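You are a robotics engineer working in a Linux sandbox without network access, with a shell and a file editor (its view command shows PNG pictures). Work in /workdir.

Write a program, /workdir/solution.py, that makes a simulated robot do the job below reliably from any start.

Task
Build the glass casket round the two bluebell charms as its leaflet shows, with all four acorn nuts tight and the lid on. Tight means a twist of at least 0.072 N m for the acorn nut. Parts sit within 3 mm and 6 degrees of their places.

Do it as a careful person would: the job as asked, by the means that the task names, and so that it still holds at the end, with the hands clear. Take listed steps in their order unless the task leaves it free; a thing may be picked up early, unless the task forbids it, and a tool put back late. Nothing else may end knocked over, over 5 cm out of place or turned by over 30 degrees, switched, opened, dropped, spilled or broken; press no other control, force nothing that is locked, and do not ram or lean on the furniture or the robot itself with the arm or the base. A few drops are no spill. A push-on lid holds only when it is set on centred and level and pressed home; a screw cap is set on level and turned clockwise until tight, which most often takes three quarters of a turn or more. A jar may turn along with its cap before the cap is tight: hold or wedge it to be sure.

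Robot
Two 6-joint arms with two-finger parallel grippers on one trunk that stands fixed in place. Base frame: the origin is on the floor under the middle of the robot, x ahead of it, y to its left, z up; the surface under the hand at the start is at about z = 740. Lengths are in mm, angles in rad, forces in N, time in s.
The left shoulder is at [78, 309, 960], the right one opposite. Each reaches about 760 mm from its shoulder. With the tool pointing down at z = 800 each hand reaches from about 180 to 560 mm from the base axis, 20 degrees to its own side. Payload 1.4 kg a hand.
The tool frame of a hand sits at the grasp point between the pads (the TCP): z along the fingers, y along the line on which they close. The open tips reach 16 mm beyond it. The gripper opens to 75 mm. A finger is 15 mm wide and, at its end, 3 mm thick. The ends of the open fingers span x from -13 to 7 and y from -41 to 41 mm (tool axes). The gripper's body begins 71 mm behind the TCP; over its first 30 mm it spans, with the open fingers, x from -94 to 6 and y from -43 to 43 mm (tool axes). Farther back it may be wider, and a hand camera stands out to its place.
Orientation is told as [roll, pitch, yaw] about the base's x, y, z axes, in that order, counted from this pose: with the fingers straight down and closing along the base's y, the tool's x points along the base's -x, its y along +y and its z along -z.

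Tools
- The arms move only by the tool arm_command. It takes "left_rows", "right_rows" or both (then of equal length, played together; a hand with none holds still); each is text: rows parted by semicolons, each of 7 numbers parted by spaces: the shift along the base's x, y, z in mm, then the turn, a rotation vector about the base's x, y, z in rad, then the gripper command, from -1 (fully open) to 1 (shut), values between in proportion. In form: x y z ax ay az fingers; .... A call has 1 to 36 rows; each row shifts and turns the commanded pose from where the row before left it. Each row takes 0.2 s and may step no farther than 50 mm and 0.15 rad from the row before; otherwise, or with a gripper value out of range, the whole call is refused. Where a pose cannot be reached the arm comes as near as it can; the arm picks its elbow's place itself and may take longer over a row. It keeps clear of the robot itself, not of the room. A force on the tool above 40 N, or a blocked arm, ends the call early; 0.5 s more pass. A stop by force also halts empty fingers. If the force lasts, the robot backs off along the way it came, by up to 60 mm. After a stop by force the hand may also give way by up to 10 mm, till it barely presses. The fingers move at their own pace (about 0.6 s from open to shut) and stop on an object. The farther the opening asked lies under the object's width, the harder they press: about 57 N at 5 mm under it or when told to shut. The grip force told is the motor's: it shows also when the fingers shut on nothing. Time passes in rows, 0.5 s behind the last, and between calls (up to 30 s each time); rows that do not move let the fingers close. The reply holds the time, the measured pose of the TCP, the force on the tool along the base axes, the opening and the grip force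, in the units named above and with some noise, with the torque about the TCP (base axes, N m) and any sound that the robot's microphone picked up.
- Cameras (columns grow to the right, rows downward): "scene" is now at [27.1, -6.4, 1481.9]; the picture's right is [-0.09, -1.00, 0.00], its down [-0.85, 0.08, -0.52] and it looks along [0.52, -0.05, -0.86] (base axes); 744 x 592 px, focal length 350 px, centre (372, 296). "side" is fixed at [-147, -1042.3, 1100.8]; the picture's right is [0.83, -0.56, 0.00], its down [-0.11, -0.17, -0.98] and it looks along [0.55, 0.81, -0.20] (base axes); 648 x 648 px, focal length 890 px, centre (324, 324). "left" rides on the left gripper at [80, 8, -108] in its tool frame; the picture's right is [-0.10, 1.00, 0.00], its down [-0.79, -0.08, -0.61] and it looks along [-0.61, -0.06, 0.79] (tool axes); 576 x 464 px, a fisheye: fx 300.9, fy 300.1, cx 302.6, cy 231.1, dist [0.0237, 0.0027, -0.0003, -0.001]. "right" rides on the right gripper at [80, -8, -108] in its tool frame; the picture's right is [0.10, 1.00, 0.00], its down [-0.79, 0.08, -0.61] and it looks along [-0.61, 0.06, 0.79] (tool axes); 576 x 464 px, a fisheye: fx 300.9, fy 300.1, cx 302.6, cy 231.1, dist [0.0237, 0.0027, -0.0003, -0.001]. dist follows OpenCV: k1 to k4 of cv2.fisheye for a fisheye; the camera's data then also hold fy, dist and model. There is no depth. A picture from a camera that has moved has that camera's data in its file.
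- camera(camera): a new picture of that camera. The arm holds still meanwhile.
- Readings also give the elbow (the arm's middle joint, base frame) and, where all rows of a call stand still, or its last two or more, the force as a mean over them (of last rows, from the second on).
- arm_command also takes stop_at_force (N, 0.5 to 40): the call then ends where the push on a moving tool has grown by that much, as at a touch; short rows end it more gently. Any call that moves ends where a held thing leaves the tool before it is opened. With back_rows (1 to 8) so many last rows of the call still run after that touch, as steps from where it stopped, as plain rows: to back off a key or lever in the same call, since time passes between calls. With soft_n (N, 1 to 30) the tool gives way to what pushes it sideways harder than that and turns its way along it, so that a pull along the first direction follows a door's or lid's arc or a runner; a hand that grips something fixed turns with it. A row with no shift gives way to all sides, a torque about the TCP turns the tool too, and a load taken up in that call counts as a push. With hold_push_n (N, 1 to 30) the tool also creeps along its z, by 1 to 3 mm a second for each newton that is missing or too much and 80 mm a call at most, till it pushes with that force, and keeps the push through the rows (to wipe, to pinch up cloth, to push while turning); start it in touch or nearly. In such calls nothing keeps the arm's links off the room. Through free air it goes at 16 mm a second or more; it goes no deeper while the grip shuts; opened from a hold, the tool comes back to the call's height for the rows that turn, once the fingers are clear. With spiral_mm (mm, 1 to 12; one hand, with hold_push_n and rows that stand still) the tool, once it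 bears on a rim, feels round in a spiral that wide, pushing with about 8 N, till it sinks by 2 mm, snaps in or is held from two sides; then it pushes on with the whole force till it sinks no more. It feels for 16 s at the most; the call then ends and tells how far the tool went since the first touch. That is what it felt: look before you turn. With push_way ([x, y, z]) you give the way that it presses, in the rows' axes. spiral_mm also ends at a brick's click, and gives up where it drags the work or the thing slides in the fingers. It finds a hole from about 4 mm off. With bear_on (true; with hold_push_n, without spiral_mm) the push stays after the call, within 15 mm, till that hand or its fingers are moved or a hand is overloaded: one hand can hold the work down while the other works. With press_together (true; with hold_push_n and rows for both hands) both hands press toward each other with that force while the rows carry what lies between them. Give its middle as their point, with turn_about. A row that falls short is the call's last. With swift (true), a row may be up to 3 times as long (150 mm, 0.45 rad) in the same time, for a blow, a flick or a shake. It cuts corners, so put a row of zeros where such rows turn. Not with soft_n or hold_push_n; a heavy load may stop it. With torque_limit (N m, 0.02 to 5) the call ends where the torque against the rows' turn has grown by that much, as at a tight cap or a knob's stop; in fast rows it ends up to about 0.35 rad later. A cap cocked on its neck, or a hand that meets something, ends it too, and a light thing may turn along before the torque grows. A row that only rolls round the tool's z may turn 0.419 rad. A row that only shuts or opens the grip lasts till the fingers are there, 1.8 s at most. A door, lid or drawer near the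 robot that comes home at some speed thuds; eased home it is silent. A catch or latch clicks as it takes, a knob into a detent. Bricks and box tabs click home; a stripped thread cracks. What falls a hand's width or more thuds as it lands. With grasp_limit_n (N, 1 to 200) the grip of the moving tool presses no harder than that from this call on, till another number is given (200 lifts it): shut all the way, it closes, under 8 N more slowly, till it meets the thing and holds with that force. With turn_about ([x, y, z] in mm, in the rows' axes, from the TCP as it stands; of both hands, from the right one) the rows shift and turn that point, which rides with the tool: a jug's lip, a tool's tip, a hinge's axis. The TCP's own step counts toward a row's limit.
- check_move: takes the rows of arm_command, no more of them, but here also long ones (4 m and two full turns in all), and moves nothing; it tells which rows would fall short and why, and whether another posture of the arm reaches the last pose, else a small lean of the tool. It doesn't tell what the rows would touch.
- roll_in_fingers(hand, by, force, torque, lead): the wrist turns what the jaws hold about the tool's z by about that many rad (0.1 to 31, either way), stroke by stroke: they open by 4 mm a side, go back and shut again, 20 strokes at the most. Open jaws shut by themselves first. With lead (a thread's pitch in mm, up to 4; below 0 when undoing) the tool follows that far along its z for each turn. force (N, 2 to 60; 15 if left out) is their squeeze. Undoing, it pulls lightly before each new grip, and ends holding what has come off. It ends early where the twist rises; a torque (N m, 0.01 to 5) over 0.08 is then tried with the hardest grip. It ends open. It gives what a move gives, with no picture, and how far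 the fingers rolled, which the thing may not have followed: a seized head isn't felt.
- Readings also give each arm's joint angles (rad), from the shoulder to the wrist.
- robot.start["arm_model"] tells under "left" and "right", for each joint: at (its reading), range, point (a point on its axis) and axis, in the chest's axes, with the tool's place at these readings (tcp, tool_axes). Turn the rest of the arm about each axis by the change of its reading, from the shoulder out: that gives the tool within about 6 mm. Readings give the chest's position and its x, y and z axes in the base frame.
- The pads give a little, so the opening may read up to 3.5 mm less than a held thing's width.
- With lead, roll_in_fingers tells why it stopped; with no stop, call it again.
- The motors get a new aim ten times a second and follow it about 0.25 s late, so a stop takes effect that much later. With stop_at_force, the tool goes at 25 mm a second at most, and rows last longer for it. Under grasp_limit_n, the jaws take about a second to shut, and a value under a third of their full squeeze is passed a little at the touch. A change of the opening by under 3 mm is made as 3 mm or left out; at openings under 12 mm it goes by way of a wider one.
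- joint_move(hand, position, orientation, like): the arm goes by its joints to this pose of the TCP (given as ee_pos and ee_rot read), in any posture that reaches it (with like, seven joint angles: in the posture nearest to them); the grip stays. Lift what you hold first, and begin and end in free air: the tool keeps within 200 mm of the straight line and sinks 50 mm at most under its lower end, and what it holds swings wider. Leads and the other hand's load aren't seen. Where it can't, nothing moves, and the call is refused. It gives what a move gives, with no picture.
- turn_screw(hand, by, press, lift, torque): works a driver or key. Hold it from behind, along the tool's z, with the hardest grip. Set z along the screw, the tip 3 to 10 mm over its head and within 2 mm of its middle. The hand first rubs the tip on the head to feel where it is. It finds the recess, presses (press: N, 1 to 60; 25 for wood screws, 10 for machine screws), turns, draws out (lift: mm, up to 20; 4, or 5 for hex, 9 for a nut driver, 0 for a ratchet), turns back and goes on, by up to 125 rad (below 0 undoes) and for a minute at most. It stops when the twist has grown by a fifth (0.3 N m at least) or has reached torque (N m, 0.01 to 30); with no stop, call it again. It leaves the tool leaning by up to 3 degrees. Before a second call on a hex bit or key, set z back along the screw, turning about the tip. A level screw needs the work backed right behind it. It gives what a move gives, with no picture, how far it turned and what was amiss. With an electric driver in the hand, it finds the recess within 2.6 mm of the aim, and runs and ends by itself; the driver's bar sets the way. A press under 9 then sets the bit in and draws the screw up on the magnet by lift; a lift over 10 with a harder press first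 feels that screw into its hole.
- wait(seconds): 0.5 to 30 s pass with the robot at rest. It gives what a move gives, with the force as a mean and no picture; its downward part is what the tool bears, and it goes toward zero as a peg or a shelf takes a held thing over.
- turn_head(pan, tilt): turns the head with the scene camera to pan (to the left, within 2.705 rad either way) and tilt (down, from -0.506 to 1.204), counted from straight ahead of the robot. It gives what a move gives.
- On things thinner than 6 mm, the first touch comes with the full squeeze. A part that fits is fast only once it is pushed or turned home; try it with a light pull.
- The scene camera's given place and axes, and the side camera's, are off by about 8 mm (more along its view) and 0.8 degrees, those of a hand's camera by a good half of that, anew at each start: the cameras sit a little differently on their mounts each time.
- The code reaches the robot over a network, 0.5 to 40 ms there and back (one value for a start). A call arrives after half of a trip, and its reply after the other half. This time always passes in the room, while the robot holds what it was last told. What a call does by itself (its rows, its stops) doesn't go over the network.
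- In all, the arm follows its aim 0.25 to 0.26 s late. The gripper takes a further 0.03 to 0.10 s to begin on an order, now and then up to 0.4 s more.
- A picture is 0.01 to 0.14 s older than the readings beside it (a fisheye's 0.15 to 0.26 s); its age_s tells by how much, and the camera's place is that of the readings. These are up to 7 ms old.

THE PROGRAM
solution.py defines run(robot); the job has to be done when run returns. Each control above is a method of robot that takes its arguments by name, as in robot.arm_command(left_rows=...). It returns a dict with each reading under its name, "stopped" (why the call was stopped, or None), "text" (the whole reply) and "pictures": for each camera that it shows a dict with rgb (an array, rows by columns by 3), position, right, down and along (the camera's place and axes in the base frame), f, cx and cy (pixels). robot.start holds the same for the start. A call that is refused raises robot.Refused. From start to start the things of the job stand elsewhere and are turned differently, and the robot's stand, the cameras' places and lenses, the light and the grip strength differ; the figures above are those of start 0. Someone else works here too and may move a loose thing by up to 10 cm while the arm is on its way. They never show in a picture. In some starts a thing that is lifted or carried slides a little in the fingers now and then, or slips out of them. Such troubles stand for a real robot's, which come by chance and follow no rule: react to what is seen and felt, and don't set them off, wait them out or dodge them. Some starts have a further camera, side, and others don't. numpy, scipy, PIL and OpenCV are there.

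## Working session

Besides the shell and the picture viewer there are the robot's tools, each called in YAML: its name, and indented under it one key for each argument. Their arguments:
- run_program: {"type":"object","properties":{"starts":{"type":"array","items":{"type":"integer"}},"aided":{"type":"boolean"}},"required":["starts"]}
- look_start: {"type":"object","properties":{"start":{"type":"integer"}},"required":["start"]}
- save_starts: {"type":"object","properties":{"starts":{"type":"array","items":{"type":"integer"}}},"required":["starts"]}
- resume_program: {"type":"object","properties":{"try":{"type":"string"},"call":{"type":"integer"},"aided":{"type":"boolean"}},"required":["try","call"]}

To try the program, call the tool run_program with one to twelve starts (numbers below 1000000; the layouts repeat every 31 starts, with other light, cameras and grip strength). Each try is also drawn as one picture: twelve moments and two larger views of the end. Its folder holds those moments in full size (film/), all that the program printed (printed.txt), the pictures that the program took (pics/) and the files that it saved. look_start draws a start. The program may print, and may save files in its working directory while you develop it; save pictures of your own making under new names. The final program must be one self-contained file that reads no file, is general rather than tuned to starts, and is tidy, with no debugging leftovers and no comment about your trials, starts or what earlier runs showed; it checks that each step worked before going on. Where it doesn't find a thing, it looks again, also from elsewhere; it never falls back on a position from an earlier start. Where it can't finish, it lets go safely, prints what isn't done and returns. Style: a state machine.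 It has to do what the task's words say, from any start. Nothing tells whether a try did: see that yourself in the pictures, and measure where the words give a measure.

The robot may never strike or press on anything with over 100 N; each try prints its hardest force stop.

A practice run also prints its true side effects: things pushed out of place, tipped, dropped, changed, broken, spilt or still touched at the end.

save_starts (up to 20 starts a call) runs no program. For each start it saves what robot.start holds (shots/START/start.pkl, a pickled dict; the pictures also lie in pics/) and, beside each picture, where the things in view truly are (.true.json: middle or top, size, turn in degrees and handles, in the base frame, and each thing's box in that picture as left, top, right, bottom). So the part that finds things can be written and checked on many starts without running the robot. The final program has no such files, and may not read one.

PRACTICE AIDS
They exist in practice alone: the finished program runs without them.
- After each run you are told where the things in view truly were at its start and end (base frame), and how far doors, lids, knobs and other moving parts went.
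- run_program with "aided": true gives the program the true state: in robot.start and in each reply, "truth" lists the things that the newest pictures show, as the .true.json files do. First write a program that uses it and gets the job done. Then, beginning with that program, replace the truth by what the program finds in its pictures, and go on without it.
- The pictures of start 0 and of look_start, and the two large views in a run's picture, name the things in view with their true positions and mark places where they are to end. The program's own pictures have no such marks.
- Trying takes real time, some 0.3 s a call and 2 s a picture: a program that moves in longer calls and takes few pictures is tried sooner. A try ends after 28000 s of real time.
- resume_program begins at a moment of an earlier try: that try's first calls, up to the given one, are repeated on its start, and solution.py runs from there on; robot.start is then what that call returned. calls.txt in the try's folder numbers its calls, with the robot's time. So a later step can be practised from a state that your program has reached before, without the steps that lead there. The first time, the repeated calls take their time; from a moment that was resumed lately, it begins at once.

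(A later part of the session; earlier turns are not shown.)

View /tmp/ends_071.png

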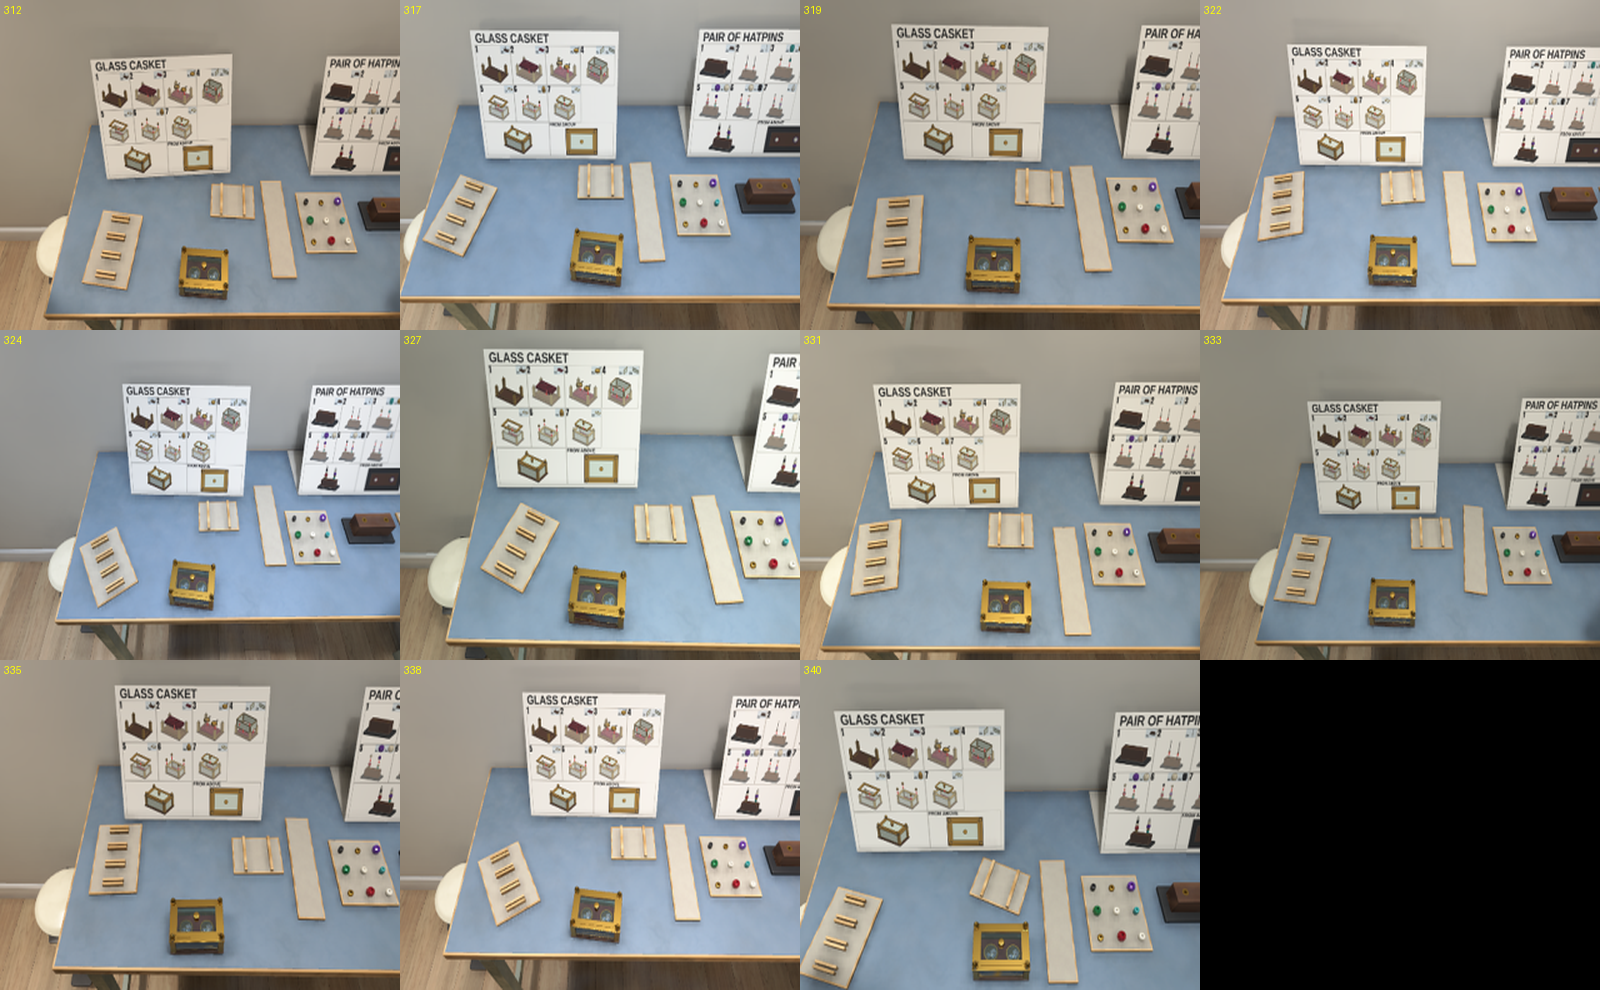

